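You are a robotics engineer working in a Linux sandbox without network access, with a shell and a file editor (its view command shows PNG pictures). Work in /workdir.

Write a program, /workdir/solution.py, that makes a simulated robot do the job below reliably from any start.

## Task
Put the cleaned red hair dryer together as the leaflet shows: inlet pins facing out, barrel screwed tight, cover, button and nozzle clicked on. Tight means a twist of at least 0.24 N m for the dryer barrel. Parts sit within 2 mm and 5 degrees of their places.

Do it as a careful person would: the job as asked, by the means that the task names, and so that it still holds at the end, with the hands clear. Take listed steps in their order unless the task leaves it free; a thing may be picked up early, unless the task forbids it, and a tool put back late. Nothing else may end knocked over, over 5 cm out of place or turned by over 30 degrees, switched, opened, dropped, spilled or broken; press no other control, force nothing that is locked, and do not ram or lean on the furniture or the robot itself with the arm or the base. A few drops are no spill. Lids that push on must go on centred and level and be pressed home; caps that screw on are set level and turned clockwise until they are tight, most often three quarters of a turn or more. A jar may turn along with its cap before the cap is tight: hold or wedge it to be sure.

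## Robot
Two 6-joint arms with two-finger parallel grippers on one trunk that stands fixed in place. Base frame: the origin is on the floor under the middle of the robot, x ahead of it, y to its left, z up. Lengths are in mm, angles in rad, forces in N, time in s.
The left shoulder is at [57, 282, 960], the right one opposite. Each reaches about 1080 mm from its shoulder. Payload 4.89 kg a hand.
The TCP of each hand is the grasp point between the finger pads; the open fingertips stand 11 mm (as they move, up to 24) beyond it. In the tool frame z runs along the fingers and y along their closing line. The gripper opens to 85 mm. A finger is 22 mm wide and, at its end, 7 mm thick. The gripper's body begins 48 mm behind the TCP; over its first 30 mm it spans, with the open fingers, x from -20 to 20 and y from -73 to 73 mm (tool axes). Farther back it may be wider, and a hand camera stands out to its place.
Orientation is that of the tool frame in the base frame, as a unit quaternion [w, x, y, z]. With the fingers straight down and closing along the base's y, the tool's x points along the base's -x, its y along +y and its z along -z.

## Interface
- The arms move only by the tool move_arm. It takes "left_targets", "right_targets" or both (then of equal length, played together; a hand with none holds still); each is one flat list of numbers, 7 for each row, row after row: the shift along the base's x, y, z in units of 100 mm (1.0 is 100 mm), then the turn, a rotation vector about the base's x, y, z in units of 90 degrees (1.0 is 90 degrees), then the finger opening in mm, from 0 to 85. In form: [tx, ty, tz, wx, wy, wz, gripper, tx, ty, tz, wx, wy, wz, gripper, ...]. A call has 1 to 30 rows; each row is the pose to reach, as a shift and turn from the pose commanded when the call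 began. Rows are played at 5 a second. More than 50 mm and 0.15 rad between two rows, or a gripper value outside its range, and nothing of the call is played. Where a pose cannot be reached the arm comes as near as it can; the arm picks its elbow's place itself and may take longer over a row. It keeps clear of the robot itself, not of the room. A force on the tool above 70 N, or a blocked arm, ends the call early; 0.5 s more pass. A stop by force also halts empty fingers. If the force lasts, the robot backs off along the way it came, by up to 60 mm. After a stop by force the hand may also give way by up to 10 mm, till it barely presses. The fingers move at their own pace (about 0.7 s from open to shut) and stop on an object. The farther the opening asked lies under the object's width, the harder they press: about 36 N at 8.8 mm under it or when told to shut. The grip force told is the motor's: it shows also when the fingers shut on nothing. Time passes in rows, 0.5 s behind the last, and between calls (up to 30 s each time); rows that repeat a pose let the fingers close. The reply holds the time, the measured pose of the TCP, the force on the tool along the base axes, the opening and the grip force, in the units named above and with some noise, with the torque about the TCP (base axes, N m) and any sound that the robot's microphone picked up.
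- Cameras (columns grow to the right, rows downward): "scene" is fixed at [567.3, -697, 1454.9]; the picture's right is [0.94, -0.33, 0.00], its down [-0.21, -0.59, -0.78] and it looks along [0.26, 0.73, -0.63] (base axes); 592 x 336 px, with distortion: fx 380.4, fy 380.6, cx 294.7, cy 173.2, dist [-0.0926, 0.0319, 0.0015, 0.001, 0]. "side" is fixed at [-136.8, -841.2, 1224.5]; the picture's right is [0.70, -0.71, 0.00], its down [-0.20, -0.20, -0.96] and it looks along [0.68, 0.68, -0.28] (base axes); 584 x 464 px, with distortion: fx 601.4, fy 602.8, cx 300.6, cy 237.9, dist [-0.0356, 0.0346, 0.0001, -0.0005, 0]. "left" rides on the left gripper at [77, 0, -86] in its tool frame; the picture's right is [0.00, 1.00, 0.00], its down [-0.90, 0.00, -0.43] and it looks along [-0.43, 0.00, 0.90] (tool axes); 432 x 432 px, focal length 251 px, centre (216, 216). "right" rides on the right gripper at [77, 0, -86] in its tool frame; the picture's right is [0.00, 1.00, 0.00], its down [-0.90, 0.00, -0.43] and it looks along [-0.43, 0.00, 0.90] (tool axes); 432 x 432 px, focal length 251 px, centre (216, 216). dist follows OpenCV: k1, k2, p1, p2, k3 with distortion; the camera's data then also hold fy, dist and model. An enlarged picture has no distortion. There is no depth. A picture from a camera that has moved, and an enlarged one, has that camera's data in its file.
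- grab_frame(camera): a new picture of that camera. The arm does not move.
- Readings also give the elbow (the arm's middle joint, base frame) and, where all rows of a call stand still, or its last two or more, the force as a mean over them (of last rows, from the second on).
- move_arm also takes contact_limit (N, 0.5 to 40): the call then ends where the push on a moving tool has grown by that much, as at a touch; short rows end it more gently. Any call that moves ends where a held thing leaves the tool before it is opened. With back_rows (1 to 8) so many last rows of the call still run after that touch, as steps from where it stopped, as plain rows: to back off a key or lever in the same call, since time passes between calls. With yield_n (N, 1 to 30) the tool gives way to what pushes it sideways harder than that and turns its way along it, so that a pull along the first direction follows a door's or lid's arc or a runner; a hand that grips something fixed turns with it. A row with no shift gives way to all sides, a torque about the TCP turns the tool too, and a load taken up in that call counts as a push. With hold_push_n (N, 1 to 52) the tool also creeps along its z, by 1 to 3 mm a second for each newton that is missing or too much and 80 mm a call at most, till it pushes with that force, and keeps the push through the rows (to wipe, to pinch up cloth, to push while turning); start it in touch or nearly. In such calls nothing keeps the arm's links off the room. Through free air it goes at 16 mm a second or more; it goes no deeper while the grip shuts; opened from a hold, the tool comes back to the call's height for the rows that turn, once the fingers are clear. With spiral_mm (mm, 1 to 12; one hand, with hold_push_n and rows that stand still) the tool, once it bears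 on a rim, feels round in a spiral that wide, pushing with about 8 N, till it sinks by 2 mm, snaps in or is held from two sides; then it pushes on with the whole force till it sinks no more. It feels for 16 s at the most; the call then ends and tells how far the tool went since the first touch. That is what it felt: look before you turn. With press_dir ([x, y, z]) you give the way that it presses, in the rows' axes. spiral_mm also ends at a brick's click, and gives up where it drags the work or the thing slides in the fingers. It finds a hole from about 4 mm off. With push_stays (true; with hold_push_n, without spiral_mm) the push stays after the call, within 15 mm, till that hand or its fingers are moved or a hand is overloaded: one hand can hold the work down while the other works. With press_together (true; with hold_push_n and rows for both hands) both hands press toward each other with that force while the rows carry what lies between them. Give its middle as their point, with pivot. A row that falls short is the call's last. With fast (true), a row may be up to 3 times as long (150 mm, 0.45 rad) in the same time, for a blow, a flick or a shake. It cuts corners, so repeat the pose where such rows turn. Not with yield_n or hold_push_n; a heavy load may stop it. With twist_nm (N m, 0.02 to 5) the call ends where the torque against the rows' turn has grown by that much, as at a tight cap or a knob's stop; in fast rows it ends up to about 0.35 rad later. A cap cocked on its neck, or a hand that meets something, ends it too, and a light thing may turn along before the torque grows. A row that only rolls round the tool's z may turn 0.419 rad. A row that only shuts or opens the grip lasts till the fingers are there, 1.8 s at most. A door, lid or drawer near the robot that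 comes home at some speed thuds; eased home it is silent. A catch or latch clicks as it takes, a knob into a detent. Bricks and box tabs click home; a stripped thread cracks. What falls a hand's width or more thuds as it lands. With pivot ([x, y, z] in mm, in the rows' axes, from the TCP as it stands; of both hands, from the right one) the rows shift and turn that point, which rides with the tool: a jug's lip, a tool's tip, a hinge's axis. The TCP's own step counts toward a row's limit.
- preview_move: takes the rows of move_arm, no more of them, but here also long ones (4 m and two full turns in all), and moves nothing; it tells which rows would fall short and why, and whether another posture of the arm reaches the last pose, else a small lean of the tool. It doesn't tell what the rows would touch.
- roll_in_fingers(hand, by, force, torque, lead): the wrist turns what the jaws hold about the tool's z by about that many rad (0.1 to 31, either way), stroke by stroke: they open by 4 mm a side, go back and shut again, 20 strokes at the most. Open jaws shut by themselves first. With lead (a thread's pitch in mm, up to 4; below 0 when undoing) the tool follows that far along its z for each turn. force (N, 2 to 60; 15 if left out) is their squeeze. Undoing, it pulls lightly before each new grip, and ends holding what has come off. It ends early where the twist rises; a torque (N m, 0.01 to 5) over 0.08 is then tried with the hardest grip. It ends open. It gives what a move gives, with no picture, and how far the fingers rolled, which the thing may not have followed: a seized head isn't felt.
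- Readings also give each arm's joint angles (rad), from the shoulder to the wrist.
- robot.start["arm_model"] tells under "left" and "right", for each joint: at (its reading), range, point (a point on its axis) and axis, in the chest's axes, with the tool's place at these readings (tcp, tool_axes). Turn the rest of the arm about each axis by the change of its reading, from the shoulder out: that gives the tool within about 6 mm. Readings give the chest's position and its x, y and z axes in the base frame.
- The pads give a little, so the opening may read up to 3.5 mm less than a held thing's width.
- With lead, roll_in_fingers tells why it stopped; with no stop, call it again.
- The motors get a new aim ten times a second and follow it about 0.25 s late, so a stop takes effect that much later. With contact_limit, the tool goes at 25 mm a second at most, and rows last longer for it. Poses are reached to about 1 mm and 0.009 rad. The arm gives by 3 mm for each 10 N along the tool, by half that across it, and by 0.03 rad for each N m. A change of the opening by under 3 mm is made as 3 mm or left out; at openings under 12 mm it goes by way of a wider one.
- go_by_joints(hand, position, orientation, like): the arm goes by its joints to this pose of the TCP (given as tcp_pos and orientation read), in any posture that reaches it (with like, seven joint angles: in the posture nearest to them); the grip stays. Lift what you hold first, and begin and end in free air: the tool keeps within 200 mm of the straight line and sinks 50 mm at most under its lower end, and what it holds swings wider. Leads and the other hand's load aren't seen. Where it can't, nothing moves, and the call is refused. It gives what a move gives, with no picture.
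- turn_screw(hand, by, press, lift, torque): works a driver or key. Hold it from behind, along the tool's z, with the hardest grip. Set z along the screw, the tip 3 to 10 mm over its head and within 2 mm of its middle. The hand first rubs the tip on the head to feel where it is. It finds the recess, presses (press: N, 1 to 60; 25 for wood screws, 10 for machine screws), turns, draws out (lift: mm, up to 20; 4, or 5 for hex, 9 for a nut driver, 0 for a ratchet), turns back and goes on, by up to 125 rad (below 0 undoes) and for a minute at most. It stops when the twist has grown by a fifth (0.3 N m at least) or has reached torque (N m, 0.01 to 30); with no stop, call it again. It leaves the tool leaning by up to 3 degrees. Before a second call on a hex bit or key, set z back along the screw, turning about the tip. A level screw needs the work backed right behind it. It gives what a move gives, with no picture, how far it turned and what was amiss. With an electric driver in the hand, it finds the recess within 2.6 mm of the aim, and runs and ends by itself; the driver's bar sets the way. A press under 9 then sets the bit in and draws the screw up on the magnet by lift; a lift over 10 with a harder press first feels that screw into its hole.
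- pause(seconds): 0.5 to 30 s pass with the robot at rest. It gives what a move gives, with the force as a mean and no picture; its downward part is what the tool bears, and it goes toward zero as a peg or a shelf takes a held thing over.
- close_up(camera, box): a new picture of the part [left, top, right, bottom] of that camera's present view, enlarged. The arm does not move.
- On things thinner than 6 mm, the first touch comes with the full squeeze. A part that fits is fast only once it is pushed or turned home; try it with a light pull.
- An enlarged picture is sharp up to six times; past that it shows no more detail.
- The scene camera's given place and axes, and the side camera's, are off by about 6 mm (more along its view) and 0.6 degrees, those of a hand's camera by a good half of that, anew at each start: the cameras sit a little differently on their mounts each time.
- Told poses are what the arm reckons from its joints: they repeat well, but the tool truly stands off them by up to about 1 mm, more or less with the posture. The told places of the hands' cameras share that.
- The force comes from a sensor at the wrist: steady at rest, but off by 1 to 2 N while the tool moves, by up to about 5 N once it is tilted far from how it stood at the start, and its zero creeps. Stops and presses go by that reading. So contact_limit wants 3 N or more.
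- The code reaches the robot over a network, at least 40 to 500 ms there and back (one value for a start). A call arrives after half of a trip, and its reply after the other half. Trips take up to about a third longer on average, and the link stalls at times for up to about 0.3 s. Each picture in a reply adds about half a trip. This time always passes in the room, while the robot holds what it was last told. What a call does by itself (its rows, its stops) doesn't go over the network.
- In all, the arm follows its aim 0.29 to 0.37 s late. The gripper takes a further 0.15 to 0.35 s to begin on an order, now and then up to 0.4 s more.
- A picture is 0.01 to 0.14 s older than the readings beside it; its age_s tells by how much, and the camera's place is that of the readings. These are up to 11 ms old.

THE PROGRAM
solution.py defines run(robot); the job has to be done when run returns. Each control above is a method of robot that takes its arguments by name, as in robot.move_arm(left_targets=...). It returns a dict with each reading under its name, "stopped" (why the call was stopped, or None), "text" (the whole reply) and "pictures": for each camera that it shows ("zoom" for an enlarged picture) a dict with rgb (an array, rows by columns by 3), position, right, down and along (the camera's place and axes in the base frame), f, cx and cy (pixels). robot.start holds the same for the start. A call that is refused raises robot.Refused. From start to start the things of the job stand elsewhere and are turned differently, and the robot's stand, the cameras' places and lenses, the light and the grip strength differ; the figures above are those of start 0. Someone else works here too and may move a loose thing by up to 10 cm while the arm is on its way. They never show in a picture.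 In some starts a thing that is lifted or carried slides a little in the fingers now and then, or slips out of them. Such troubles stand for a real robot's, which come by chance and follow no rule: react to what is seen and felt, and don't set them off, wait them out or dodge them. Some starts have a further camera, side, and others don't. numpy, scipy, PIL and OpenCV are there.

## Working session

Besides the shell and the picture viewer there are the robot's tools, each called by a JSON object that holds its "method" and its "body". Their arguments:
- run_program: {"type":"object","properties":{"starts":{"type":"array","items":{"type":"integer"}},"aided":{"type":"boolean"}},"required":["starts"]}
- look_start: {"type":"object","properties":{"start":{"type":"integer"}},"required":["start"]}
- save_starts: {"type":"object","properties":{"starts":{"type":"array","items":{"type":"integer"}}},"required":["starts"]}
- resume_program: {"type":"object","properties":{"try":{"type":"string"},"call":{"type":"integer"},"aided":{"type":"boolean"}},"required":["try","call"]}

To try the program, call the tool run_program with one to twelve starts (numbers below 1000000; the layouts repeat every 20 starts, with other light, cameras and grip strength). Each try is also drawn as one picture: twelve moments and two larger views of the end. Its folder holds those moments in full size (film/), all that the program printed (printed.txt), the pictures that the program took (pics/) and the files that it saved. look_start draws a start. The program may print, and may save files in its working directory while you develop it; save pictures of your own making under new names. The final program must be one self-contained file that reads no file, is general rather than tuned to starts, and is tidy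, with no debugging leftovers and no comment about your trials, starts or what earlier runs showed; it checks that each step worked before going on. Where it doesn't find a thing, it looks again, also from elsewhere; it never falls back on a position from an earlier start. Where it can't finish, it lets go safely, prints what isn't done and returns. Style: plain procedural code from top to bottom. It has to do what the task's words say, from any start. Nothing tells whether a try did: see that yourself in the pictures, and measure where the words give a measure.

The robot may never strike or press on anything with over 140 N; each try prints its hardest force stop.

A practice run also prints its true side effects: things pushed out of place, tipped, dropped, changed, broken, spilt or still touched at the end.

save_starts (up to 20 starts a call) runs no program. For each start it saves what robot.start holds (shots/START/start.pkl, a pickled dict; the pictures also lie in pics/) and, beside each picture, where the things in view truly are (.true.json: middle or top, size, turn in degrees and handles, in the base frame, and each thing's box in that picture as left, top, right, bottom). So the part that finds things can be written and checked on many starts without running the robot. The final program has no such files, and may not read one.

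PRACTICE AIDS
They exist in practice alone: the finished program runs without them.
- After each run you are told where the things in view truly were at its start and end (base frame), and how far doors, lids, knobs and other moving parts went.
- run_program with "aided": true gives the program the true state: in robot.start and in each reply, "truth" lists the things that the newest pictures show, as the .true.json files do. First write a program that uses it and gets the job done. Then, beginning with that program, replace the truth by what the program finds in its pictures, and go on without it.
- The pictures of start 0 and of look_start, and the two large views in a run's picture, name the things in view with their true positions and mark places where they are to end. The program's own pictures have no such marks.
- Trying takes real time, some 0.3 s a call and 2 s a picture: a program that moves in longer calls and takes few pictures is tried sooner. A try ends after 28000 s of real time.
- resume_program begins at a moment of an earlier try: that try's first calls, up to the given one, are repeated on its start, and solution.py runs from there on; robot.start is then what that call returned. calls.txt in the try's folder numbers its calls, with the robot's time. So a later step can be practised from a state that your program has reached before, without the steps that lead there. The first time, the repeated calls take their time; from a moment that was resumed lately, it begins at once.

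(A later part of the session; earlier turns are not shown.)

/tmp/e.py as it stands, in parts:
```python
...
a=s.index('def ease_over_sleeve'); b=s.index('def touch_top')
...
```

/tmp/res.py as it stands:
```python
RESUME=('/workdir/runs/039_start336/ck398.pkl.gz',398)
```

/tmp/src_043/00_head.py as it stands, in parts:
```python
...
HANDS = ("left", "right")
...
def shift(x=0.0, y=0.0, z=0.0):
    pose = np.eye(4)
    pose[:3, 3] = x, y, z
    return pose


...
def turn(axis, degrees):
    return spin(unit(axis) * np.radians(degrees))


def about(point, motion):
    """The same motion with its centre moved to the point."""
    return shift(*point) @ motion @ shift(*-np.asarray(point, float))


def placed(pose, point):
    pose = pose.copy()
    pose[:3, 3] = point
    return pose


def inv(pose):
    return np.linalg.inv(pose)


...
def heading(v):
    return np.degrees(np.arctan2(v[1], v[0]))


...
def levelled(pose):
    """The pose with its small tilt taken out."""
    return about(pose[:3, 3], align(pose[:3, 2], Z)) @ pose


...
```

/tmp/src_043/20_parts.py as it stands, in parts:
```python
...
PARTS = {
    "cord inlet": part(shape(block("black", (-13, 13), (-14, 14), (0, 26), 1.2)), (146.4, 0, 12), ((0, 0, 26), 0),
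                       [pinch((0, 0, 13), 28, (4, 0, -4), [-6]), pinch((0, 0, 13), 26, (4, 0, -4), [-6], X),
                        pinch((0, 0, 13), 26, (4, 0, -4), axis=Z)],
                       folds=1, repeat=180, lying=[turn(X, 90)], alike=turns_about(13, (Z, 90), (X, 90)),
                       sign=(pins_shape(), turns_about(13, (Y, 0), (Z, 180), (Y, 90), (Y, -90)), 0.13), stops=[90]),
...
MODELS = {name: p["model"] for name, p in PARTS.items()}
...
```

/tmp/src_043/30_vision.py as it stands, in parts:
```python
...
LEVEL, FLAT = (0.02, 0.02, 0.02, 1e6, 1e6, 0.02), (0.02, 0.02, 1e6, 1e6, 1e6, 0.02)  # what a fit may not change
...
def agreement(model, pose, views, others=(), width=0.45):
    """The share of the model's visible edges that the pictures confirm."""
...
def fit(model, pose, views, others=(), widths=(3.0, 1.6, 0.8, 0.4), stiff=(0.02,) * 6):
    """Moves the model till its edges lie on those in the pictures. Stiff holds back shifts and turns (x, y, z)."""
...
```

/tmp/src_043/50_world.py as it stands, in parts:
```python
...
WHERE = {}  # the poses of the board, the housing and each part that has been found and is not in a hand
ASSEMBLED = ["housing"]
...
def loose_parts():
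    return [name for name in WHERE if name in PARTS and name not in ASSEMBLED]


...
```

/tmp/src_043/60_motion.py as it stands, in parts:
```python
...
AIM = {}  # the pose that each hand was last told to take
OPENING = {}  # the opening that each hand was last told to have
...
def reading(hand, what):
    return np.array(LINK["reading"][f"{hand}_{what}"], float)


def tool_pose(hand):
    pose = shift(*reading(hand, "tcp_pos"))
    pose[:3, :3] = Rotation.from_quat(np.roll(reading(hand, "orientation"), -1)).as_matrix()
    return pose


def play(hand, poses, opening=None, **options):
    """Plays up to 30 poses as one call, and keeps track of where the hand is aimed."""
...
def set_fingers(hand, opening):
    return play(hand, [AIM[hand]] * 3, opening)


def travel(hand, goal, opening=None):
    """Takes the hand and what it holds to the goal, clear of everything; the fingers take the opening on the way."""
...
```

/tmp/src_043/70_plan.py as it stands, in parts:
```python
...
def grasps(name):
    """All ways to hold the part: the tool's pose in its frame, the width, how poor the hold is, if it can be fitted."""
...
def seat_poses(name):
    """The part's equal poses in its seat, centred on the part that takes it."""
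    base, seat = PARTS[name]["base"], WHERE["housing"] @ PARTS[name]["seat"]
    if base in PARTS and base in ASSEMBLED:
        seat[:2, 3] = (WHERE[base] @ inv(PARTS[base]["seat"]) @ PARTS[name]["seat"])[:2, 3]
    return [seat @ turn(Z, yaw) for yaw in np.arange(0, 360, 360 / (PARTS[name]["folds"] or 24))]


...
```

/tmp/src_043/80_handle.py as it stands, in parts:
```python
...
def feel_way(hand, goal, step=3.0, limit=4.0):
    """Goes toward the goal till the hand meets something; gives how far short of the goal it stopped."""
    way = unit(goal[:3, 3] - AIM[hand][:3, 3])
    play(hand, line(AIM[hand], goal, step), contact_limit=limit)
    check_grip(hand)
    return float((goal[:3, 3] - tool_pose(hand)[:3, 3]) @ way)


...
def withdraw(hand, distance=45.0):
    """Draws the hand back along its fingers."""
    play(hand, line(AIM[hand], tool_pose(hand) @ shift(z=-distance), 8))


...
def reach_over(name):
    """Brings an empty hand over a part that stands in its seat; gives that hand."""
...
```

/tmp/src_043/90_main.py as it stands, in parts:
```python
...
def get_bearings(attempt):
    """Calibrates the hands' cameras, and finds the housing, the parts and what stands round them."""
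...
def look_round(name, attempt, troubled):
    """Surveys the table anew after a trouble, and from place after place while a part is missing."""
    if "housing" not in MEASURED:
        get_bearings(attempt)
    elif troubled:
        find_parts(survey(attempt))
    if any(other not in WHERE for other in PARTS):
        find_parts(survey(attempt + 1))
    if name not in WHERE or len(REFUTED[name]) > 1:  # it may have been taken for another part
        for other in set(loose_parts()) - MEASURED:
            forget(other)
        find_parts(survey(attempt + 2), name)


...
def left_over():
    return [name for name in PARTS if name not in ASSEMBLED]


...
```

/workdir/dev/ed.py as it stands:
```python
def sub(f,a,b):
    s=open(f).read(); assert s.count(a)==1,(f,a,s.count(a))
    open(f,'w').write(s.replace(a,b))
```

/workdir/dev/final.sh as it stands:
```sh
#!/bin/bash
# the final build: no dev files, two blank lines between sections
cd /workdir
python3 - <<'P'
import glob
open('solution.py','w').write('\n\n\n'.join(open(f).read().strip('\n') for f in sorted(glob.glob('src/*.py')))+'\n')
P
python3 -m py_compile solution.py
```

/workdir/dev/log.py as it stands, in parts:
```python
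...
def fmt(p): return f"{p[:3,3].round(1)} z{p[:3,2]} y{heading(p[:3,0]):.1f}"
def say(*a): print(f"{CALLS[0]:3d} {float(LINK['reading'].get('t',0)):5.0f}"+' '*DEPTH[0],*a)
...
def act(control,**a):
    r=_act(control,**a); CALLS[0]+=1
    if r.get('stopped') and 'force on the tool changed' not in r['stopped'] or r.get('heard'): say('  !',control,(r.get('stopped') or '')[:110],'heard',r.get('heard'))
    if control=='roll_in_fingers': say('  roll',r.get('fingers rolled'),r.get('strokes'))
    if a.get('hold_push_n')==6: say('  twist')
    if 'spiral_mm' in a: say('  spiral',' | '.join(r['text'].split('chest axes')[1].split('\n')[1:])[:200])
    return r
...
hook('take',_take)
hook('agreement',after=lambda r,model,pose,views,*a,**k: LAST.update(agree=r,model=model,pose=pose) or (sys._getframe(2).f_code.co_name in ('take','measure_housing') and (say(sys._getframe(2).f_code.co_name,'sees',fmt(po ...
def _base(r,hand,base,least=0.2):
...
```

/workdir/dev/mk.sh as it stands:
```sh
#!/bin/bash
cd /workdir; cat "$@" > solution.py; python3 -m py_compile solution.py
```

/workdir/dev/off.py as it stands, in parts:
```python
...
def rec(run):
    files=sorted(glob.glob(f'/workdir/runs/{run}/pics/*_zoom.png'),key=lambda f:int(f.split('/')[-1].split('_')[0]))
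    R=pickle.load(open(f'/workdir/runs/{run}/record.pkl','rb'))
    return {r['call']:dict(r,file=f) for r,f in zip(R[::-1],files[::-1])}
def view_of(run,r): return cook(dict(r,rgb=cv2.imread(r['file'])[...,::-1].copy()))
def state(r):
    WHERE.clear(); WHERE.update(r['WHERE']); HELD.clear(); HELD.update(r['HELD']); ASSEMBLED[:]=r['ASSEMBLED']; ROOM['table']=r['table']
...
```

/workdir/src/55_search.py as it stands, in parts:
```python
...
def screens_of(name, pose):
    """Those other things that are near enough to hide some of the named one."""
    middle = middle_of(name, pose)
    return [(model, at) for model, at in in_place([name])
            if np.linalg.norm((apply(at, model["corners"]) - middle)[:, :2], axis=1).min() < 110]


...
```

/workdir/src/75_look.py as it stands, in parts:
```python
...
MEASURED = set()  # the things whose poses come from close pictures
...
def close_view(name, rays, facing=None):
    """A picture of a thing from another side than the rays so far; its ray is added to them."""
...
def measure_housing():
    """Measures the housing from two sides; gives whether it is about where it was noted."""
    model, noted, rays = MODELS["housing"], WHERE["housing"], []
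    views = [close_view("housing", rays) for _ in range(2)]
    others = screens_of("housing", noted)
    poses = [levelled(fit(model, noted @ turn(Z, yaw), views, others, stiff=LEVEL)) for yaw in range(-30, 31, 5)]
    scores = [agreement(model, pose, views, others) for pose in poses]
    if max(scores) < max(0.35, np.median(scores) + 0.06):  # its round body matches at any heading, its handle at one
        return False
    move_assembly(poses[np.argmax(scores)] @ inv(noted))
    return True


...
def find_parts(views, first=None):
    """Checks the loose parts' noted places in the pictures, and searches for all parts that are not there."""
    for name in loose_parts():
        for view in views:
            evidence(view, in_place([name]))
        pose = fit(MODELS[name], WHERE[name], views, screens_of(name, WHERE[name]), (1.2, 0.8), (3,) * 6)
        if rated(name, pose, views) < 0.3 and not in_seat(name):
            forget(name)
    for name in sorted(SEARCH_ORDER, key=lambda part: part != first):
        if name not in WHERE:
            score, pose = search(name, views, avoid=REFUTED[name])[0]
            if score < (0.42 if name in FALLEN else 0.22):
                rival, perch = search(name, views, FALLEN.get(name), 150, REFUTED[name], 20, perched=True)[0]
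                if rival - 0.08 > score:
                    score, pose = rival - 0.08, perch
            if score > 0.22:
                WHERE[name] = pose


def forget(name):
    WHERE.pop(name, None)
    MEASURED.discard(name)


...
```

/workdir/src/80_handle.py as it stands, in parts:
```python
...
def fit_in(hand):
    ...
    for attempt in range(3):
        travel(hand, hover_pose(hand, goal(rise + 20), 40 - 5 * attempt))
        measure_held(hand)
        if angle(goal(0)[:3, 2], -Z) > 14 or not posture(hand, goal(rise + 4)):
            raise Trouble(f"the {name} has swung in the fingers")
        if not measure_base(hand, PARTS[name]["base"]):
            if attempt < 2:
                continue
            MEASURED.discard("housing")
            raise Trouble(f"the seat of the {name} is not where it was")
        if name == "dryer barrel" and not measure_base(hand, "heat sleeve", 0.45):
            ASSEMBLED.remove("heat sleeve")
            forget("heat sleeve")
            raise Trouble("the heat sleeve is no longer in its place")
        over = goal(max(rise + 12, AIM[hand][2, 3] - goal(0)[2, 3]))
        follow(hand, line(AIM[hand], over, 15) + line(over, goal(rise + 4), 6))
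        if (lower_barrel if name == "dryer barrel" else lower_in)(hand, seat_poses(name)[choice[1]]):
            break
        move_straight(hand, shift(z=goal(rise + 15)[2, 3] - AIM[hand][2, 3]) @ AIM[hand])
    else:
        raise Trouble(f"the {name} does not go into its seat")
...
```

View /workdir/pics/m.png

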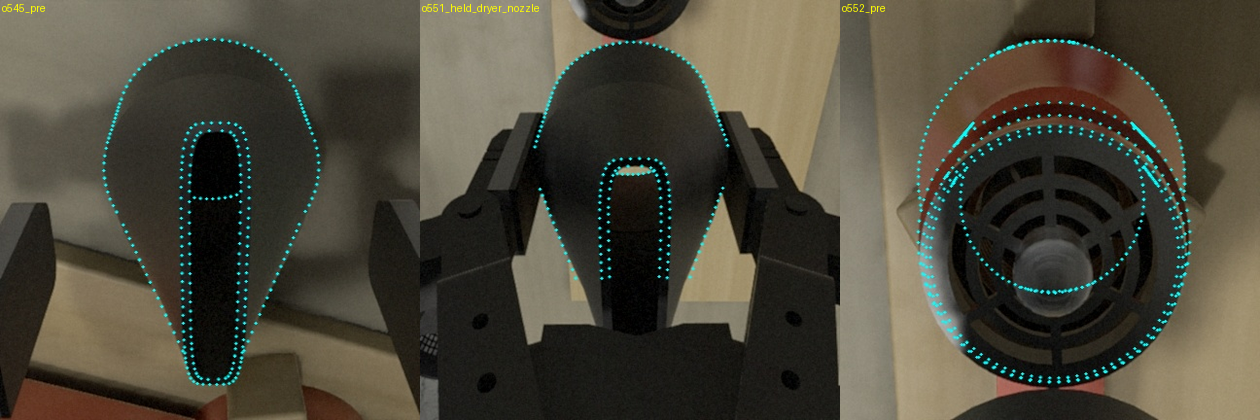

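```bash
cd /workdir && for f in runs/04[123]*/log.txt; do echo "$(echo $f | cut -c6-17) $(tac $f | sed '/== dryer nozzle/q' | tac | grep -E 'feel 40|touch|snap|take dryer|held' | sed -E 's/^ *[0-9]+ +[0-9]+ +//; s/take dryer nozzle (left|right) w ([0-9.]+).*/\1/; s/held .* y([-0-9.]+) moved.*/y\1/; s/! move_arm +heard //; s/feel 40 short//; s/excess//' | tr '\n' '|' | tr -s ' ')"; done | cut -c1-190
```

```text
041_start338 left|y19.2|snap| 13.6 [ 0.18 2.17 138.56] F [-4.8 1.4 24.7]|touch 0 0.87|
041_start340 left|y0.1| 13.9 [ 1.02 0.82 138.89] F [-4.8 0.9 22.9]|touch 0 4.81|snap|touch 45 0.41|
041_start341 left|y-179.6|snap| 14.1 [ 0.19 2.14 139.05] F [-5. -1. 23.8]|touch 0 0.38|
041_start342 left|y-0.2|snap| 13.6 [ 0.38 1. 138.64] F [-3.8 1.8 21. ]|touch 0 0.24|
041_start343 left|y0.3|snap| 14.1 [ 0.37 0.81 139.14] F [-5.1 1.6 20.8]|touch 0 0.32|
041_start344 left|y179.9|snap| 13.6 [ 0.32 -0. 138.6 ] F [-6.8 3. 22.4]|touch 0 -0.0|
041_start345 left|y0.0|snap| 13.7 [ -0.05 0.33 138.71] F [-4.9 0.2 23.6]|touch 0 -0.23|
041_start346 left|y-180.0| 15.2 [ 0.6 0.61 140.17] F [-5.5 2.2 27.5]|touch 0 4.15|! move_arm stopped in row 5 (left hand): the force on the tool passed its limit at 70 N (the readings are fr
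042_start347 touch 0 0.27|
042_start348 left|y0.5|snap| 13.5 [ 0.24 0.47 138.46] F [-4.9 1.4 23.4]|touch 0 0.31|
042_start349 left|y-179.7| 16.4 [ 0.25 -0.12 141.36] F [-4.4 1.3 28.3]|touch 0 3.83|snap|touch 30 -0.07|
042_start350 left|y179.8| 13.0 [ 0.06 -0.26 137.96] F [-4.1 0.7 22.9]|touch 0 4.48|snap|touch 30 0.18|
042_start351 left|y0.1|snap| 13.9 [ 0.06 1.8 138.9 ] F [-4.6 -0.1 23.8]|touch 0 0.03|
042_start352 left|y180.0|snap| 13.7 [ 0.7 1.02 138.74] F [-4.2 -0.1 24. ]|touch 0 0.1|
042_start353 left|y-179.9| 13.9 [ 0.97 0.12 138.9 ] F [-4.1 0.7 22.2]|touch 0 4.26|snap|touch 30 0.36|
042_start354 left|y-0.2|snap| 14.3 [ 0.53 1.47 139.25] F [-6.6 1.9 26.1]|touch 0 0.43|
043_start355 left|y0.1|snap| 13.9 [ 0.72 0.88 138.91] F [-4. 1.8 23.2]|touch 0 0.46|
043_start356 left|y179.8| 15.4 [ -0.5 0.36 140.42] F [-3.5 0. 26.1]|touch 0 4.62|snap|touch 30 0.12|
043_start364 left|y179.9| 15.2 [ 0.43 0.69 140.18] F [-4. 0.3 26.6]|touch 0 3.8|snap|touch 30 -0.2|
043_start367 left|y-179.5|snap| 13.6 [ 0.45 1.14 138.56] F [-4.5 1.8 18.2]|touch 0 -0.15|
043_start384 left|y179.8| 13.8 [ 0.43 1.51 138.78] F [-2.9 -2. 23. ]|touch 0 4.35|snap|touch 30 -0.05|
043_start387 y0.2|y0.0|y0.1|y0.8|y0.2|y0.0|y0.1|y-0.2|y0.0|y-0.1|! move_arm stopped in row 3 (right hand): it sank and bears again, or is held from two sides; the commanded pose is now t hea
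043_start404 left|y-179.4|snap| 13.6 [ -0.39 1.38 138.62] F [-4.3 1.8 22.1]|touch 0 0.46|
043_start407 left|y0.0|snap| 13.8 [ 0.6 1.85 138.82] F [-5. 2.7 19.3]|touch 0 -0.03|
```

```bash
cd /workdir && sed -n 80,120p dev/log.py; cat dev/barrel_exp.py | head -40; for r in 042_start347 042_start354 043_start364 043_start356; do stat -c '%y %n' runs/$r/pics/005_zoom.png runs/$r/film.png; done
```

```text
hook('empty_hand',lambda hand: (hand in HELD or AIM[hand][2,3]<940) and say('empty',hand,hand in HELD,reading(hand,'width')))
_run=run
def run(robot):
    sys.stdout=open('log.txt','w',1)
    try:
        if 'RESUME' in globals():
            restore(robot,*RESUME)
            if 'UNTIL' in globals():
                lo=left_over; globals()['left_over']=lambda: [] if UNTIL in ASSEMBLED else lo()
            globals().get('EXPERIMENT',assemble)()
            for hand in HANDS: empty_hand(hand); travel(hand,parked(hand),85)
        else: _run(robot)
    except Exception: traceback.print_exc(file=sys.stdout)
    finally:
        say('END',time.process_time()); pickle.dump(RECORD,open('record.pkl','wb')); sys.stdout.close(); sys.stdout=sys.__stdout__
        print(''.join(l[:110].rstrip()+'\n' for l in open('log.txt') if not l[:3].strip().isdigit())[-1200:])

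# ---- practice: probe the bore step at many offsets
def EXPERIMENT():
    name='dryer barrel'
    views,_=inspect(name); plan=plan_next(name,True); take(plan,views); hand=plan['hand']
    rise=rise_over_seat(name); choice=choose_seat(hand,name,HELD[hand][1],54,rise,relief(ASSEMBLED))
    goal=lambda h: shift(z=h)@seat_poses(name)[choice[1]]@inv(HELD[hand][1])
    def at_step(): return apply(tool_pose(hand)@HELD[hand][1],(0,0,40))
    def ft(): return np.r_[reading(hand,'ft_force'),1000*reading(hand,'wrist_torque')]
    offsets=[(0,0),(1,0),(-1,0),(0,1),(0,-1),(2,0),(-2,0),(0,2),(0,-2),(1,1),(-1,-1),(1,-1),(-1,1),(3,0),(-3,0),(0,3),(0,-3),(0,0),(1.5,0),(-1.5,0),(0,1.5),(0,-1.5)]
    for k,o in enumerate(offsets):
        say('TRY',k,o)
        travel(hand,hover_pose(hand,goal(rise+20),40)); measure_held(hand)
        if not measure_base(hand,'heat sleeve',0.45): say('SLEEVE GONE'); break
        over=goal(max(rise+12,AIM[hand][2,3]-goal(0)[2,3]))
        follow(hand,line(AIM[hand],over,15)+line(over,goal(rise+4),6))
        seat=seat_poses(name)[choice[1]]
        on=placed(seat,(*WHERE['heat sleeve'][:2,3]+o,seat[2,3]+BORE_STEP))@inv(HELD[hand][1])
        feel_way(hand,shift(z=3)@on); f0=ft()
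        act('pause',seconds=0.5); f1=ft(); say('base',f0,f1)
        short=feel_way(hand,shift(z=-6)@on,0.8); f2=ft()
        say('RES',o,'true off',(at_step()-WHERE['heat sleeve'][:3,3])[:2],'short',round(short,1),'stop',f2-f0)
        if short>2:
            play(hand,[shift(z=-0.8)@AIM[hand]]*3); say('RES pushed',ft()-f1,'at',(at_step()-WHERE['heat sleeve'][:3,3]))
        move_straight(hand,shift(z=goal(rise+15)[2,3]-AIM[hand][2,3])@AIM[hand])
1970-01-01 00:00:00.000000000 +0000 runs/042_start347/pics/005_zoom.png
1970-01-01 00:00:00.000000000 +0000 runs/042_start347/film.png
1970-01-01 00:00:00.000000000 +0000 runs/042_start354/pics/005_zoom.png
1970-01-01 00:00:00.000000000 +0000 runs/042_start354/film.png
1970-01-01 00:00:00.000000000 +0000 runs/043_start364/pics/005_zoom.png
1970-01-01 00:00:00.000000000 +0000 runs/043_start364/film.png
1970-01-01 00:00:00.000000000 +0000 runs/043_start356/pics/005_zoom.png
1970-01-01 00:00:00.000000000 +0000 runs/043_start356/film.png
```

```bash
cd /workdir && cat > dev/nozzle_exp.py <<'E'

# ---- practice: can the clicked-on nozzle be turned?
def EXPERIMENT():
    name='dryer nozzle'
    for hand in HANDS: AIM[hand],OPENING[hand]=tool_pose(hand),85.0
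    WHERE[name]=seat_poses(name)[0]; ASSEMBLED.append(name)
    def truth(tag):
        r=act('grab_frame',camera='scene')
        t=r.get('truth'); t=t if isinstance(t,list) else (t or {}).get('things',t)
        say(tag,[str(x)[:170] for x in (t or []) if 'nozzle' in str(x) or 'barrel' in str(x) or 'housing' in str(x)])
    truth('begin')
    rays=[]; views=[]
    for k in range(2):
        views.append(close_view(name,rays))
        for vs in ([views[-1]],views):
            p=fit(MODELS[name],WHERE[name],vs,screens_of(name,WHERE[name]),(2,1.2,0.7,0.4),LEVEL)
            say('eye',fmt(p),round(agreement(MODELS[name],p,vs,screens_of(name,p)),2))
    WHERE[name]=p
    hand=reach_over(name)
    say('over',hand,fmt(tool_pose(hand)))
    grasp=next(g for g in grasps(name) if g['fitting'])
    tool=placed(AIM[hand],(p@grasp['pose'])[:3,3])
    feel_way(hand,tool); set_fingers(hand,grasp['width']-3)
    say('grip',reading(hand,'width'),reading(hand,'grip_force'),reading(hand,'wrist_torque'))
    for by in (-4,4,4,-4,-4):
        h0=heading(tool_pose(hand)[:3,0])
        r=play(hand,[about(AIM[hand][:3,3],turn(Z,by*k/20))@AIM[hand] for k in range(1,21)],twist_nm=0.15)
        say('turned',by,'got',round(heading(tool_pose(hand)[:3,0])-h0,2),r['stopped'],reading(hand,'wrist_torque'))
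        truth('after')
    set_fingers(hand,grasp['width']+10); withdraw(hand,70)
    truth('end')
    _ag=agreement
    def spy(*a,**k):
        r=_ag(*a,**k)
        if a[0] is MODELS['housing']: say('housing score',fmt(a[1]),round(r,2))
        return r
    globals()['agreement']=spy
    get_bearings(1)
    say('bearings',fmt(WHERE['housing']),fmt(WHERE['board']))
E
echo "RESUME=('/workdir/runs/043_start364/ck537.pkl.gz',573)" > /tmp/res.py; python3 - <<'E'
exec(open('/workdir/dev/ed.py').read())
sub('/workdir/dev/log.py',"(sys._getframe(2).f_code.co_name in ('take','measure_housing')","(sys._getframe(2).f_code.co_name in ('take',)")
E
dev/mk.sh src/*.py dev/log.py /tmp/res.py dev/nozzle_exp.py
```

```text
(no output)
```

{"method": "resume_program", "body": {"try": "runs/043_start364", "call": 573, "aided": true}}

```text
start 364: the program ran to its end; ended at 1526 s after 56 calls; force stops 0; side effects: none; picture: runs/044_start364/film.png
truly, at the start (base frame, mm): lint filter middle [692.0, 190.0, 747.0], turned -1.0 degrees; hair guard middle [785.0, 382.0, 757.0], turned 28.0 degrees; fan wheel middle [966.0, 381.0, 761.0], turned 69.0 degrees; dryer motor middle [820.0, 214.0, 770.0], turned -2.0 degrees; heater coil middle [924.0, 234.0, 785.0], turned -74.0 degrees; heat sleeve middle [939.0, 153.0, 787.0], turned -163.0 degrees; front grille middle [937.0, -64.0, 762.0], turned -52.0 degrees; heat switch middle [784.0, -101.0, 770.0], turned -179.0 degrees; fan switch middle [854.0, -322.0, 758.0], turned -3.0 degrees; cord inlet middle [933.0, -248.0, 765.0], turned -14.0 degrees; dryer barrel middle [913.0, 30.0, 803.0], turned -90.0 degrees; dryer nozzle middle [819.0, -164.0, 785.0], turned -170.0 degrees; handle cover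 middle [662.0, -92.0, 749.0], turned 81.0 degrees; cool button middle [774.0, -314.0, 747.0], turned -146.0 degrees; yellow t-shirt middle [853.0, -485.0, 775.0], its own corners (two of the hem, then the upper outer ends) [[773.0, -479.0, 742.0], [852.0, -460.0, 741.0], [870.0, -584.0, 741.0], [793.0, -412.0, 743.0]], the middle of its top edge [946.0, -537.0, 742.0], 18% lying open; dryer housing middle [790.0, 61.0, 781.0], turned -90.0 degrees
truly, at the end (base frame, mm): lint filter middle [790.0, 124.0, 763.0], turned 1.0 degrees; hair guard middle [790.0, 125.0, 776.0], turned 12.0 degrees; fan wheel middle [790.0, 125.0, 792.0], turned 53.0 degrees; dryer motor middle [790.0, 124.0, 822.0], turned -29.0 degrees; heater coil middle [790.0, 125.0, 845.0], turned -59.0 degrees; heat sleeve middle [790.0, 125.0, 847.0], turned -163.0 degrees; front grille middle [790.0, 125.0, 906.0], turned -26.0 degrees; heat switch middle [790.0, 45.0, 782.0], turned -90.0 degrees; fan switch middle [790.0, 13.0, 782.0], turned 90.0 degrees; cord inlet middle [789.0, -22.0, 777.0], turned -90.0 degrees; dryer barrel middle [790.0, 125.0, 851.0], turned 95.0 degrees; dryer nozzle middle [790.0, 125.0, 923.0], turned 94.0 degrees; handle cover middle [790.0, 23.0, 792.0], turned -90.0 degrees; cool button middle [790.0, 68.0, 800.0], turned -122.0 degrees
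Traceback (most recent call last):
  File "solution.py", line 2233, in run
    globals().get('EXPERIMENT',assemble)()
    ~~~~~~~~~~~~~~~~~~~~~~~~~~~~~~~~~~~~^^
  File "solution.py", line 2278, in EXPERIMENT
    get_bearings(1)
    ~~~~~~~~~~~~^^^
  File "solution.py", line 2057, in get_bearings
    find_housing()
    ~~~~~~~~~~~~^^
  File "solution.py", line 2186, in outer
    try: r=inner(*a,**k)
           ~~~~~^^^^^^^^
  File "solution.py", line 1577, in find_housing
    raise Trouble("the housing is not seen")
<run_path>.Trouble: the housing is not seen
```

```bash
cd /workdir; cut -c1-330 runs/044_start364/log.txt | head -90
```

```text
574  1428 begin ["{'name': 'dryer barrel', 'centre': [790.0, 125.0, 851.0], 'size': [74.0, 74.0, 102.0], 'yaw': 95.0, 'tilt': 0, 'foot_top_z': [800.0, 902.0]}", "{'name': 'dryer nozzle', 'centre': [790.0, 125.0, 923.0], 'size': [66.0, 56.0, 66.0], 'yaw': 94.0, 'tilt': 0, 'foot_top_z': [890.0, 956.0]}"]
576  1433 eye [790.2 126.2 889.6] z[0. 0. 1.] y-85.5 0.7
576  1433 eye [790.2 126.2 889.6] z[0. 0. 1.] y-85.5 0.7
578  1438 eye [790.1 125.3 889.8] z[0. 0. 1.] y-86.0 0.71
578  1438 eye [789.7 125.8 890.3] z[0. 0. 1.] y-85.8 0.69
579  1443 over left [ 788.3  126.2 1003. ] z[ 0.  0. -1.] y90.9
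580  1449 feel 4.0 short 0.5  F [-0.2  0.1  0.3]
581  1451 grip 56.1 16.8 [ 0.05  0.07 -0.01]
582  1453   ! move_arm stopped in row 5 (left hand): the torque grew by the amount asked; the commanded pose is now the measured one heard None
582  1453 turned -4 got -0.32 stopped in row 5 (left hand): the torque grew by the amount asked; the commanded pose is now the measured one [0.05 0.05 0.01]
583  1453 after ["{'name': 'dryer barrel', 'centre': [790.0, 125.0, 851.0], 'size': [74.0, 74.0, 102.0], 'yaw': 95.0, 'tilt': 0, 'foot_top_z': [800.0, 902.0]}", "{'name': 'dryer nozzle', 'centre': [790.0, 125.0, 923.0], 'size': [66.0, 56.0, 66.0], 'yaw': 94.0, 'tilt': 0, 'foot_top_z': [890.0, 956.0]}", "{'name': 'dryer housing',
584  1455   ! move_arm stopped in row 4 (left hand): the torque grew by the amount asked; the commanded pose is now the measured one heard None
584  1455 turned 4 got 0.16 stopped in row 4 (left hand): the torque grew by the amount asked; the commanded pose is now the measured one [ 0.01  0.09 -0.02]
585  1455 after ["{'name': 'dryer barrel', 'centre': [790.0, 125.0, 851.0], 'size': [74.0, 74.0, 102.0], 'yaw': 95.0, 'tilt': 0, 'foot_top_z': [800.0, 902.0]}", "{'name': 'dryer nozzle', 'centre': [790.0, 125.0, 923.0], 'size': [66.0, 56.0, 66.0], 'yaw': 94.0, 'tilt': 0, 'foot_top_z': [890.0, 956.0]}", "{'name': 'dryer housing',
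586  1458   ! move_arm stopped in row 5 (left hand): the torque grew by the amount asked; the commanded pose is now the measured one heard None
586  1458 turned 4 got 0.16 stopped in row 5 (left hand): the torque grew by the amount asked; the commanded pose is now the measured one [ 0.02  0.09 -0.01]
587  1458 after ["{'name': 'dryer barrel', 'centre': [790.0, 125.0, 851.0], 'size': [74.0, 74.0, 102.0], 'yaw': 95.0, 'tilt': 0, 'foot_top_z': [800.0, 902.0]}", "{'name': 'dryer nozzle', 'centre': [790.0, 125.0, 923.0], 'size': [66.0, 56.0, 66.0], 'yaw': 94.0, 'tilt': 0, 'foot_top_z': [890.0, 956.0]}", "{'name': 'dryer housing',
588  1460   ! move_arm stopped in row 4 (left hand): the torque grew by the amount asked; the commanded pose is now the measured one heard None
588  1460 turned -4 got -0.32 stopped in row 4 (left hand): the torque grew by the amount asked; the commanded pose is now the measured one [0.03 0.09 0.01]
589  1460 after ["{'name': 'dryer barrel', 'centre': [790.0, 125.0, 851.0], 'size': [74.0, 74.0, 102.0], 'yaw': 95.0, 'tilt': 0, 'foot_top_z': [800.0, 902.0]}", "{'name': 'dryer nozzle', 'centre': [790.0, 125.0, 923.0], 'size': [66.0, 56.0, 66.0], 'yaw': 94.0, 'tilt': 0, 'foot_top_z': [890.0, 956.0]}", "{'name': 'dryer housing',
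590  1462   ! move_arm stopped in row 4 (left hand): the torque grew by the amount asked; the commanded pose is now the measured one heard None
590  1462 turned -4 got 0.0 stopped in row 4 (left hand): the torque grew by the amount asked; the commanded pose is now the measured one [ 0.01  0.05 -0.02]
591  1462 after ["{'name': 'dryer barrel', 'centre': [790.0, 125.0, 851.0], 'size': [74.0, 74.0, 102.0], 'yaw': 95.0, 'tilt': 0, 'foot_top_z': [800.0, 902.0]}", "{'name': 'dryer nozzle', 'centre': [790.0, 125.0, 923.0], 'size': [66.0, 56.0, 66.0], 'yaw': 94.0, 'tilt': 0, 'foot_top_z': [890.0, 956.0]}", "{'name': 'dryer housing',
594  1467 end ["{'name': 'dryer barrel', 'centre': [790.0, 125.0, 851.0], 'size': [74.0, 74.0, 102.0], 'yaw': 95.0, 'tilt': 0, 'foot_top_z': [800.0, 902.0]}", "{'name': 'dryer nozzle', 'centre': [790.0, 125.0, 923.0], 'size': [66.0, 56.0, 66.0], 'yaw': 94.0, 'tilt': 0, 'foot_top_z': [890.0, 956.0]}", "{'name': 'dryer housing', '
598  1472 calibrated left [-1.72  1.34 -6.85]
603  1479 calibrated right [-1.94 -1.62  1.23]
608  1493  housing score [789.3 125.9 754.2] z[-0. -0.  1.] y-118.9 0.11
608  1493  housing score [789.5 126.  753.9] z[-0.  0.  1.] y-115.2 0.1
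608  1493  housing score [789.3 126.  751.5] z[-0.  0.  1.] y-108.2 0.09
608  1493  housing score [789.2 125.6 754.5] z[-0. -0.  1.] y-103.3 0.15
608  1493  housing score [789.2 125.8 754.3] z[0. 0. 1.] y-100.6 0.16
608  1493  housing score [789.9 126.1 754.2] z[0. 0. 1.] y-93.7 0.18
608  1493  housing score [789.  125.6 754.6] z[-0.  0.  1.] y-90.1 0.27
608  1493  housing score [789.2 125.7 754.4] z[-0. -0.  1.] y-87.1 0.27
608  1493  housing score [789.1 125.6 754.6] z[-0.  0.  1.] y-81.4 0.19
608  1493  housing score [789.1 125.5 754.6] z[-0. -0.  1.] y-77.6 0.16
608  1493  housing score [789.1 125.6 754.6] z[-0. -0.  1.] y-71.7 0.13
608  1493  housing score [789.2 125.6 754.4] z[-0. -0.  1.] y-67.5 0.12
608  1493  housing score [789.2 125.7 754.4] z[-0. -0.  1.] y-62.7 0.1
613  1502   housing score [777.3  -5.  749.8] z[0.11 0.01 0.99] y96.8 0.14
613  1502   housing score [799.6  -0.5 748.1] z[-0.19 -0.16  0.97] y111.9 0.14
613  1502   housing score [785.8  35.7 749.8] z[ 0.14 -0.06  0.99] y122.0 0.11
613  1502   housing score [730.7 165.7 750.5] z[-0.07  0.07  0.99] y-67.7 0.12
613  1502  search housing [730.7 165.7 750.5] z[-0.07  0.07  0.99] y-67.7 0.03 
618  1508   housing score [757.6 -65.7 752. ] z[0. 0. 1.] y78.3 0.0
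618  1508   housing score [749.2 -48.3 752. ] z[0. 0. 1.] y70.4 0.0
618  1508   housing score [779.3 100.9 751.9] z[0.12 0.06 0.99] y108.8 0.09
618  1508   housing score [748.2 226.6 753.5] z[-0.01 -0.09  1.  ] y-76.9 0.12
618  1508  search housing [748.2 226.6 753.5] z[-0.01 -0.09  1.  ] y-76.9 0.04 
624  1518   housing score [693.4 -46.4 750.9] z[-0.02 -0.04  1.  ] y13.5 0.12
624  1518   housing score [690.  -32.8 749. ] z[-0.09 -0.12  0.99] y7.2 0.17
624  1518   housing score [729.6  35.1 751.2] z[ 0.25 -0.1   0.96] y69.0 0.14
624  1518  search housing [690.  -32.8 749. ] z[-0.09 -0.12  0.99] y7.2 0.08 
629  1523   housing score [ 765.2 -113.1  752.4] z[-0.29  0.03  0.96] y69.8 0.14
629  1523   housing score [ 750.8 -104.5  752.2] z[-0.04  0.03  1.  ] y60.3 0.11
629  1523   housing score [752.  -10.8 753.3] z[-0.06 -0.21  0.98] y-22.9 0.09
629  1523  search housing [ 765.2 -113.1  752.4] z[-0.29  0.03  0.96] y69.8 0.03 
Traceback (most recent call last):
  File "solution.py", line 2233, in run
    globals().get('EXPERIMENT',assemble)()
    ~~~~~~~~~~~~~~~~~~~~~~~~~~~~~~~~~~~~^^
  File "solution.py", line 2278, in EXPERIMENT
    get_bearings(1)
    ~~~~~~~~~~~~^^^
  File "solution.py", line 2057, in get_bearings
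    find_housing()
    ~~~~~~~~~~~~^^
  File "solution.py", line 2186, in outer
    try: r=inner(*a,**k)
           ~~~~~^^^^^^^^
  File "solution.py", line 1577, in find_housing
    raise Trouble("the housing is not seen")
<run_path>.Trouble: the housing is not seen
629  1523 END 17.356531444
```

```bash
cd /workdir && grep -n '^ASSEMBLED' src/*.py; python3 - <<'E'
exec(open('dev/ed.py').read())
sub('src/75_look.py','''    """Measures the housing from two sides; gives whether it is about where it was noted."""
    model, noted, rays = MODELS["housing"], WHERE["housing"], []
    views = [close_view("housing", rays) for _ in range(2)]
    others = screens_of("housing", noted)
''','''    """Measures the housing from two sides, by its cover once that is on; gives whether it is about where noted."""
    name = "handle cover" if "handle cover" in ASSEMBLED else "housing"
    model, noted, rays = MODELS[name], WHERE[name], []
    views = [close_view(name, rays) for _ in range(2)]
    others = screens_of(name, noted)
''')
sub('src/90_main.py','''    for name in loose_parts():
        forget(name)
    for hand in HANDS:
        travel(hand, shift(-40''','''    MEASURED.discard("housing")
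    for name in loose_parts():
        forget(name)
    for hand in HANDS:
        travel(hand, shift(-40''')
sub('src/90_main.py','''    if "housing" not in MEASURED:
        get_bearings(attempt)''','''    stuck_at_first = troubled and attempt % 4 == 0 and left_over() == list(PARTS)
    if "housing" not in MEASURED or stuck_at_first:
        get_bearings(attempt)''')
E
cat > /tmp/t9.py <<'E'
exec(open('/workdir/dev/off.py').read())
run='044_start364'; R=rec(run); cs=sorted(R); print(cs)
calls=[c for c in cs if 603<c<=608]; state(R[calls[-1]]); vs=[view_of(run,R[c]) for c in calls]
name='handle cover'; model,noted=MODELS[name],WHERE[name]; others=screens_of(name,noted); print(fmt(noted),fmt(WHERE['housing']))
poses=[levelled(fit(model, noted @ turn(Z, yaw), vs, others, stiff=LEVEL)) for yaw in range(-30, 31, 5)]
sc=[agreement(model,p,vs,others) for p in poses]; print(np.round(sc,2)); p=poses[np.argmax(sc)]; print(fmt(p),fmt(p@inv(noted)@WHERE['housing']))
E
python3 /tmp/t9.py; grep -B3 -A22 'no free spot' runs/043_start367/log.txt | cut -c1-170 | head -50; grep -B8 -A3 'not where it was' runs/043_start384/log.txt | cut -c1-150
```

```text
src/50_world.py:5:ASSEMBLED = ["housing"]
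[576, 578, 596, 597, 598, 601, 602, 603, 606, 608, 610, 611, 612, 613, 615, 616, 617, 618, 621, 622, 623, 624, 626, 627, 628, 629]
[790.96  23.88 783.36] z[ 0. -0.  1.] yaw -89.1 [788.93 125.95 752.5 ] z[ 0. -0.  1.] yaw -89.1
[0.1  0.11 0.12 0.21 0.5  0.5  0.5  0.5  0.5  0.14 0.07 0.06 0.04]
[789.87  23.51 781.11] z[-0.  0.  1.] yaw -90.4 [790.09 125.6  750.25] z[-0.  0.  1.] yaw -90.4
639  1251   feel 4.0 short 0.1  F [-0.8  2.3 -2.8]
641  1255  stand down
642  1255   held [-13.9  -0.   17. ] z[ 0.94  0.   -0.34] y-90.0 moved [-0.1 -0.   0.2] 0.2 sure 0.61 w 55.9
there is no free spot for the dryer nozzle
642  1255 empty right True 55.9
643  1258  stand down
644  1258   held [-13.9  -0.   17. ] z[ 0.94  0.   -0.34] y-90.0 moved [-0.   0.   0.1] 0.1 sure 0.77 w 55.9
there is no free spot for the dryer nozzle
644  1258  stand down
645  1258   held [-13.9  -0.   17.1] z[ 0.94  0.   -0.34] y-90.0 moved [-0. -0.  0.] 0.0 sure 0.76 w 55.9
647  1262   held [-13.9  -0.   17. ] z[ 0.94  0.   -0.34] y-90.0 moved [ 0. -0. -0.] 0.1 sure 0.63 w 55.9
648  1264   feel 4.0 short 2.8 [ 82.59 -84.86  25.82] F [ 1.5  3.3 -0.9]
650  1268 survey 3
682  1292 == dryer nozzle
686  1304  pose dryer nozzle [705.6  -9.5 777.7] z[-0.86 -0.18 -0.49] y-77.3 0.66
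686  1304  take dryer nozzle right w 56.4 open 70.4 tool [683.6 -14.5 777. ] z[ 0.83  0.2  -0.51] y-170.0 rest 0 cost 5.4
689  1314   take sees [705.7  -9.5 777.6] z[-0.85 -0.18 -0.49] y-77.2 0.74
691  1318   feel 4.0 short 0.1  F [ 0.8  3.5 -1.7]
693  1322  stand down
694  1322   held [-12.6  -0.1  19.4] z[ 0.87  0.01 -0.49] y-89.7 moved [-0.6 -0.1  0.3] 0.5 sure 0.62 w 55.9
697  1331   held [-12.5  -0.1  19.3] z[ 0.87  0.01 -0.5 ] y-89.7 moved [ 0.   0.  -0.1] 0.1 sure 0.76 w 55.9
698  1333   feel 4.0 short 4.1 [  87.72 -112.09  -11.56] F [-1.6  1.4 -2.5]
700  1337 == dryer nozzle
705  1348  pose dryer nozzle [678.7 -14.6 739.8] z[0. 0. 1.] y40.0 0.75
705  1348  take dryer nozzle left w 56.4 open 70.4 tool [678.7 -14.6 771.7] z[-0. -0. -1.] y-140.0 rest None cost 0.6
709  1359   take sees [678.5 -14.4 739.4] z[-0.  0.  1.] y40.0 0.66
711  1363   feel 4.0 short 0.2  F [-0.4  0.1 -0.1]
715  1374  held [ 0.   0.  31.3] z[ 0.01 -0.   -1.  ] y-179.5 moved [ 0.1  0.  -0.9] 0.1 sure 0.64 w 55.9
716  1374  measure_base sees dryer barrel [790.3  74.6 799.9] z[0. 0. 1.] y30.7 True 0.62
718  1379  feel 4.0 short 10.4 [  0.7    0.9  145.36] F [-0.1 -0.4 -5. ]
283   636  feel 4.0 short 30.3 [-0.32  0.17 38.71] F [ 0.3 -0.4 -1.2]
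284   640  feel 30 short 6.5 [ 0.19  0.72 17.91] F [-2.8  1.5 13. ]
289   648   feel 4.0 short 18.3  F [0.3 0.2 1.4]
292   653   feel 4.0 short 4.9  F [ 0.7 -0.2  3.5]
294   657  touch 25 excess -0.14
294   657 == hair guard
299   671  pose hair guard [939.2 -62.8 754.2] z[0.19 0.11 0.97] y20.0 0.32
302   694  pose hair guard [938.3 -64.5 755.6] z[0.21 0.12 0.97] y27.0 0.32
the hair guard is not where it was
302   694 empty right False 85.1
304   714 survey 1
336   743 search hair guard [948.5 -68.3 747.3] z[ 0.26 -0.05  0.97] y0.1 0.26 
336   743 == hair guard
340   767  pose hair guard [944.4 -62.2 752.6] z[ 0.34 -0.01  0.94] y-53.3 0.26
342   781  pose hair guard [937.9 -63.9 755.9] z[0.34 0.09 0.94] y-38.4 0.3
the hair guard is not where it was
342   781 empty right False 85.1
344   801 survey 2
376   831 search hair guard [928.2 -69.7 763.9] z[-0.1   0.32 -0.94] y-75.3 0.18 
```

```bash
cd /workdir && python3 - <<'E'
exec(open('dev/ed.py').read())
sub('src/75_look.py','''    model, noted, rays = MODELS[name], WHERE[name], []
    views = [close_view(name, rays) for _ in range(2)]
    others = screens_of(name, noted)
''','''    model, noted, rays = MODELS[name], seat_poses(name)[0] if name in PARTS else WHERE[name], []
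    views = [close_view(name, rays) for _ in range(2)]
    others = screens_of(name, noted)
''')
sub('src/75_look.py','max(0.35, np.median(scores) + 0.06):  # its round body matches at any heading, its handle at one','max(0.35, sorted(scores)[3] + 0.07):  # the round body matches at any heading, the handle at one')
E
sed -n '/^def measure_housing/,/^def survey/p' src/75_look.py; rm -rf /tmp/src_045; cp -r src /tmp/src_045; dev/final.sh; wc -l solution.py; awk 'length>120' solution.py | wc -l; grep -n -i 'open(\|pickle\|truth\|debug\|start [0-9]\|run 0\|trial\|imwrite' solution.py; grep -n 'print(' solution.py; python3 -m pyflakes solution.py 2>&1 | head
```

```text
def measure_housing():
    """Measures the housing from two sides, by its cover once that is on; gives whether it is about where noted."""
    name = "handle cover" if "handle cover" in ASSEMBLED else "housing"
    model, noted, rays = MODELS[name], seat_poses(name)[0] if name in PARTS else WHERE[name], []
    views = [close_view(name, rays) for _ in range(2)]
    others = screens_of(name, noted)
    poses = [levelled(fit(model, noted @ turn(Z, yaw), views, others, stiff=LEVEL)) for yaw in range(-30, 31, 5)]
    scores = [agreement(model, pose, views, others) for pose in poses]
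    if max(scores) < max(0.35, sorted(scores)[3] + 0.07):  # the round body matches at any heading, the handle at one
        return False
    move_assembly(poses[np.argmax(scores)] @ inv(noted))
    return True


def find_housing():
    """Searches for the housing from above, unless it still stands where it was noted, and measures it."""
    if "housing" in WHERE and measure_housing():
        return
    for hand, y in (("left", 100), ("left", 250), ("right", -50), ("right", -200)):
        score, pose = search("housing", [overview(hand, over_table(y))])[0]
        if score > 0.2:
            move_assembly(levelled(pose) @ inv(WHERE.setdefault("housing", levelled(pose))))
            if measure_housing():
                return
    raise Trouble("the housing is not seen")


def survey(attempt):
2150 solution.py
0
2040:                print(trouble)
2133:            print(trouble)
2149:            print(trouble)
2150:    print("Not done: " + ", ".join(left_over()) if left_over() else "The hair dryer is put together.")
python3.13: No module named pyflakes
```

```bash
cd /workdir && grep -n '#' solution.py | grep -v -- '-----' | cut -c1-175; cat src/50_world.py | sed -n 1,60p
```

```text
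370:LEVEL, FLAT = (0.02, 0.02, 0.02, 1e6, 1e6, 0.02), (0.02, 0.02, 1e6, 1e6, 1e6, 0.02)  # what a fit may not change
512:DOWN = turn(Y, 180)  # fingers straight down, closing along the base's y
513:CAMERA = shift(77, 0, -86) @ turn(Y, -25.45) @ turn(Z, 90)  # in the tool's frame, as built
514:EYE = {hand: CAMERA for hand in HANDS}  # the same, as measured
515:TINT = {hand: np.zeros(3) for hand in HANDS}  # the hue that each hand's camera gives the table
518:ARM_RADII = np.array([70, 70, 62, 50, 50, 76])  # at the points that posture gives, from the wrist to the elbow
599:        if k < 2:  # the pads' tips are chamfered
625:WHERE = {}  # the poses of the board, the housing and each part that has been found and is not in a hand
627:HELD = {}  # for a hand that holds a part: its name, and its pose in the tool's frame
629:ROOM = dict(table=740.0, fixed=np.full(GRID_SIZE, 860.0, np.float32))  # heights of all but the dryer's parts
631:TO_WALL, TO_TABLE_EDGE = 210.0, 140.0  # the room that is used beyond the board's left end, and in front of it
790:# log(red / green) and log(blue / green) less the table's, each with its spread; and lightness against the surroundings
1021:    for up in np.arange(0, PARTS[name]["snug"] + 1, 8.5) if perched else ():  # in its seat, it is partly hidden
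1071:    np.minimum(heights, ROOM["table"] + 15 + 1.7 * from_rim, out=heights)  # a heap has sloping sides
1081:    for view in views:  # from so far off, each picture is a little out of line with the others
1099:AIM = {}  # the pose that each hand was last told to take
1100:OPENING = {}  # the opening that each hand was last told to have
1139:    elif np.linalg.norm(reading(hand, "ft_force")) > 7:  # the arm gives way, but keeps its aim
1260:    seam = slice(len(rgb) // 2 - 3, len(rgb) // 2 + 3)  # each quarter has an exposure of its own
1272:FAILED = []  # the tool's poses where taking a part or setting it down did not work
1534:MEASURED = set()  # the things whose poses come from close pictures
1535:REFUTED = {name: [] for name in PARTS}  # places where a part seemed to be from afar, but not from close by
1536:FALLEN = {}  # for a part that has slipped out of the fingers and has not been measured since: where that happened
1565:    if max(scores) < max(0.35, sorted(scores)[3] + 0.07):  # the round body matches at any heading, the handle at one
1653:            contrasts.append(float(np.mean(np.abs(np.dot((0.5, -1.5, 1.5, -0.5), profile)))))  # a step, not a slope
1684:        if name == "cord inlet" and pose[2, 2] < -0.1:  # its top and its bottom are the same
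1697:SQUEEZE = 9.0  # how far under a part's width the fingers are told to close
1698:TIGHT, PITCH = 0.35, 4.0  # the twist for the barrel in N m, and its thread's lead
1699:BORE_STEP = 43.0  # how far over its seat the barrel is when the narrow part of its bore meets the sleeve's top
1778:    for k, step in enumerate([np.zeros(3), *circle(2.5, 0, n=6)]):  # the two arms differ by a few mm
1908:    if 0 < opening < 15:  # so that the fingers don't take along what stands between them
2079:    if name not in WHERE or len(REFUTED[name]) > 1:  # it may have been taken for another part
2102:        if PARTS[name]["joint"] == "click":  # a pull at it could lift the whole dryer

# ---------------------------------------------------------------- what stands where, and ways that keep clear of it

WHERE = {}  # the poses of the board, the housing and each part that has been found and is not in a hand
ASSEMBLED = ["housing"]
HELD = {}  # for a hand that holds a part: its name, and its pose in the tool's frame
CELL, GRID_ORIGIN, GRID_SIZE = 2.0, np.array([150.0, -900.0]), (600, 900)
ROOM = dict(table=740.0, fixed=np.full(GRID_SIZE, 860.0, np.float32))  # heights of all but the dryer's parts
MARGINS = (2, 4, 7, 12, 20)
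TO_WALL, TO_TABLE_EDGE = 210.0, 140.0  # the room that is used beyond the board's left end, and in front of it


def loose_parts():
    return [name for name in WHERE if name in PARTS and name not in ASSEMBLED]


def skin_of(name, pose=None):
    return apply(WHERE[name] if pose is None else pose, MODELS[name]["skin"])


def middle_of(name, pose=None):
    corners = MODELS[name]["corners"]
    return apply(WHERE[name] if pose is None else pose, (corners.min(0) + corners.max(0)) / 2)


def cells(points):
    index = ((points[..., :2] - GRID_ORIGIN) / CELL).astype(int)
    return np.clip(index[..., 0], 0, GRID_SIZE[0] - 1), np.clip(index[..., 1], 0, GRID_SIZE[1] - 1)


def grid_points():
    i, j = np.indices(GRID_SIZE)
    return np.stack([GRID_ORIGIN[0] + (i + 0.5) * CELL, GRID_ORIGIN[1] + (j + 0.5) * CELL, np.zeros(GRID_SIZE)], -1)


def disc(radius):
    n = int(round(radius / CELL))
    return cv2.getStructuringElement(cv2.MORPH_ELLIPSE, (2 * n + 1, 2 * n + 1))


def board_distance(points):
    """How far the points lie beyond the board's ends and its long sides; negative on the board."""
    return np.abs(apply(inv(WHERE["board"]), points)[..., :2] - BOARD_MIDDLE) - BOARD_HALF


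def ground(points, grown=0.0):
    """The height of the board or the table under the points."""
    return ROOM["table"] + BOARD_THICKNESS * (board_distance(points).max(-1) < grown)


def settled(model, pose, grown=0.0):
    """The pose raised or lowered till the model rests on the board or the table."""
    points = apply(pose, np.concatenate([model["corners"], model["skin"][::6]]))
    return shift(z=np.max(ground(points, grown) - points[:, 2])) @ pose


def off_ground(model, pose):
    """How far the model floats, or is sunk if below 0, allowing for doubt about where the board ends."""
    low, high = (settled(model, pose, grown)[2, 3] for grown in (-4, 4))
    return pose[2, 3] - np.clip(pose[2, 3], low, high)
```

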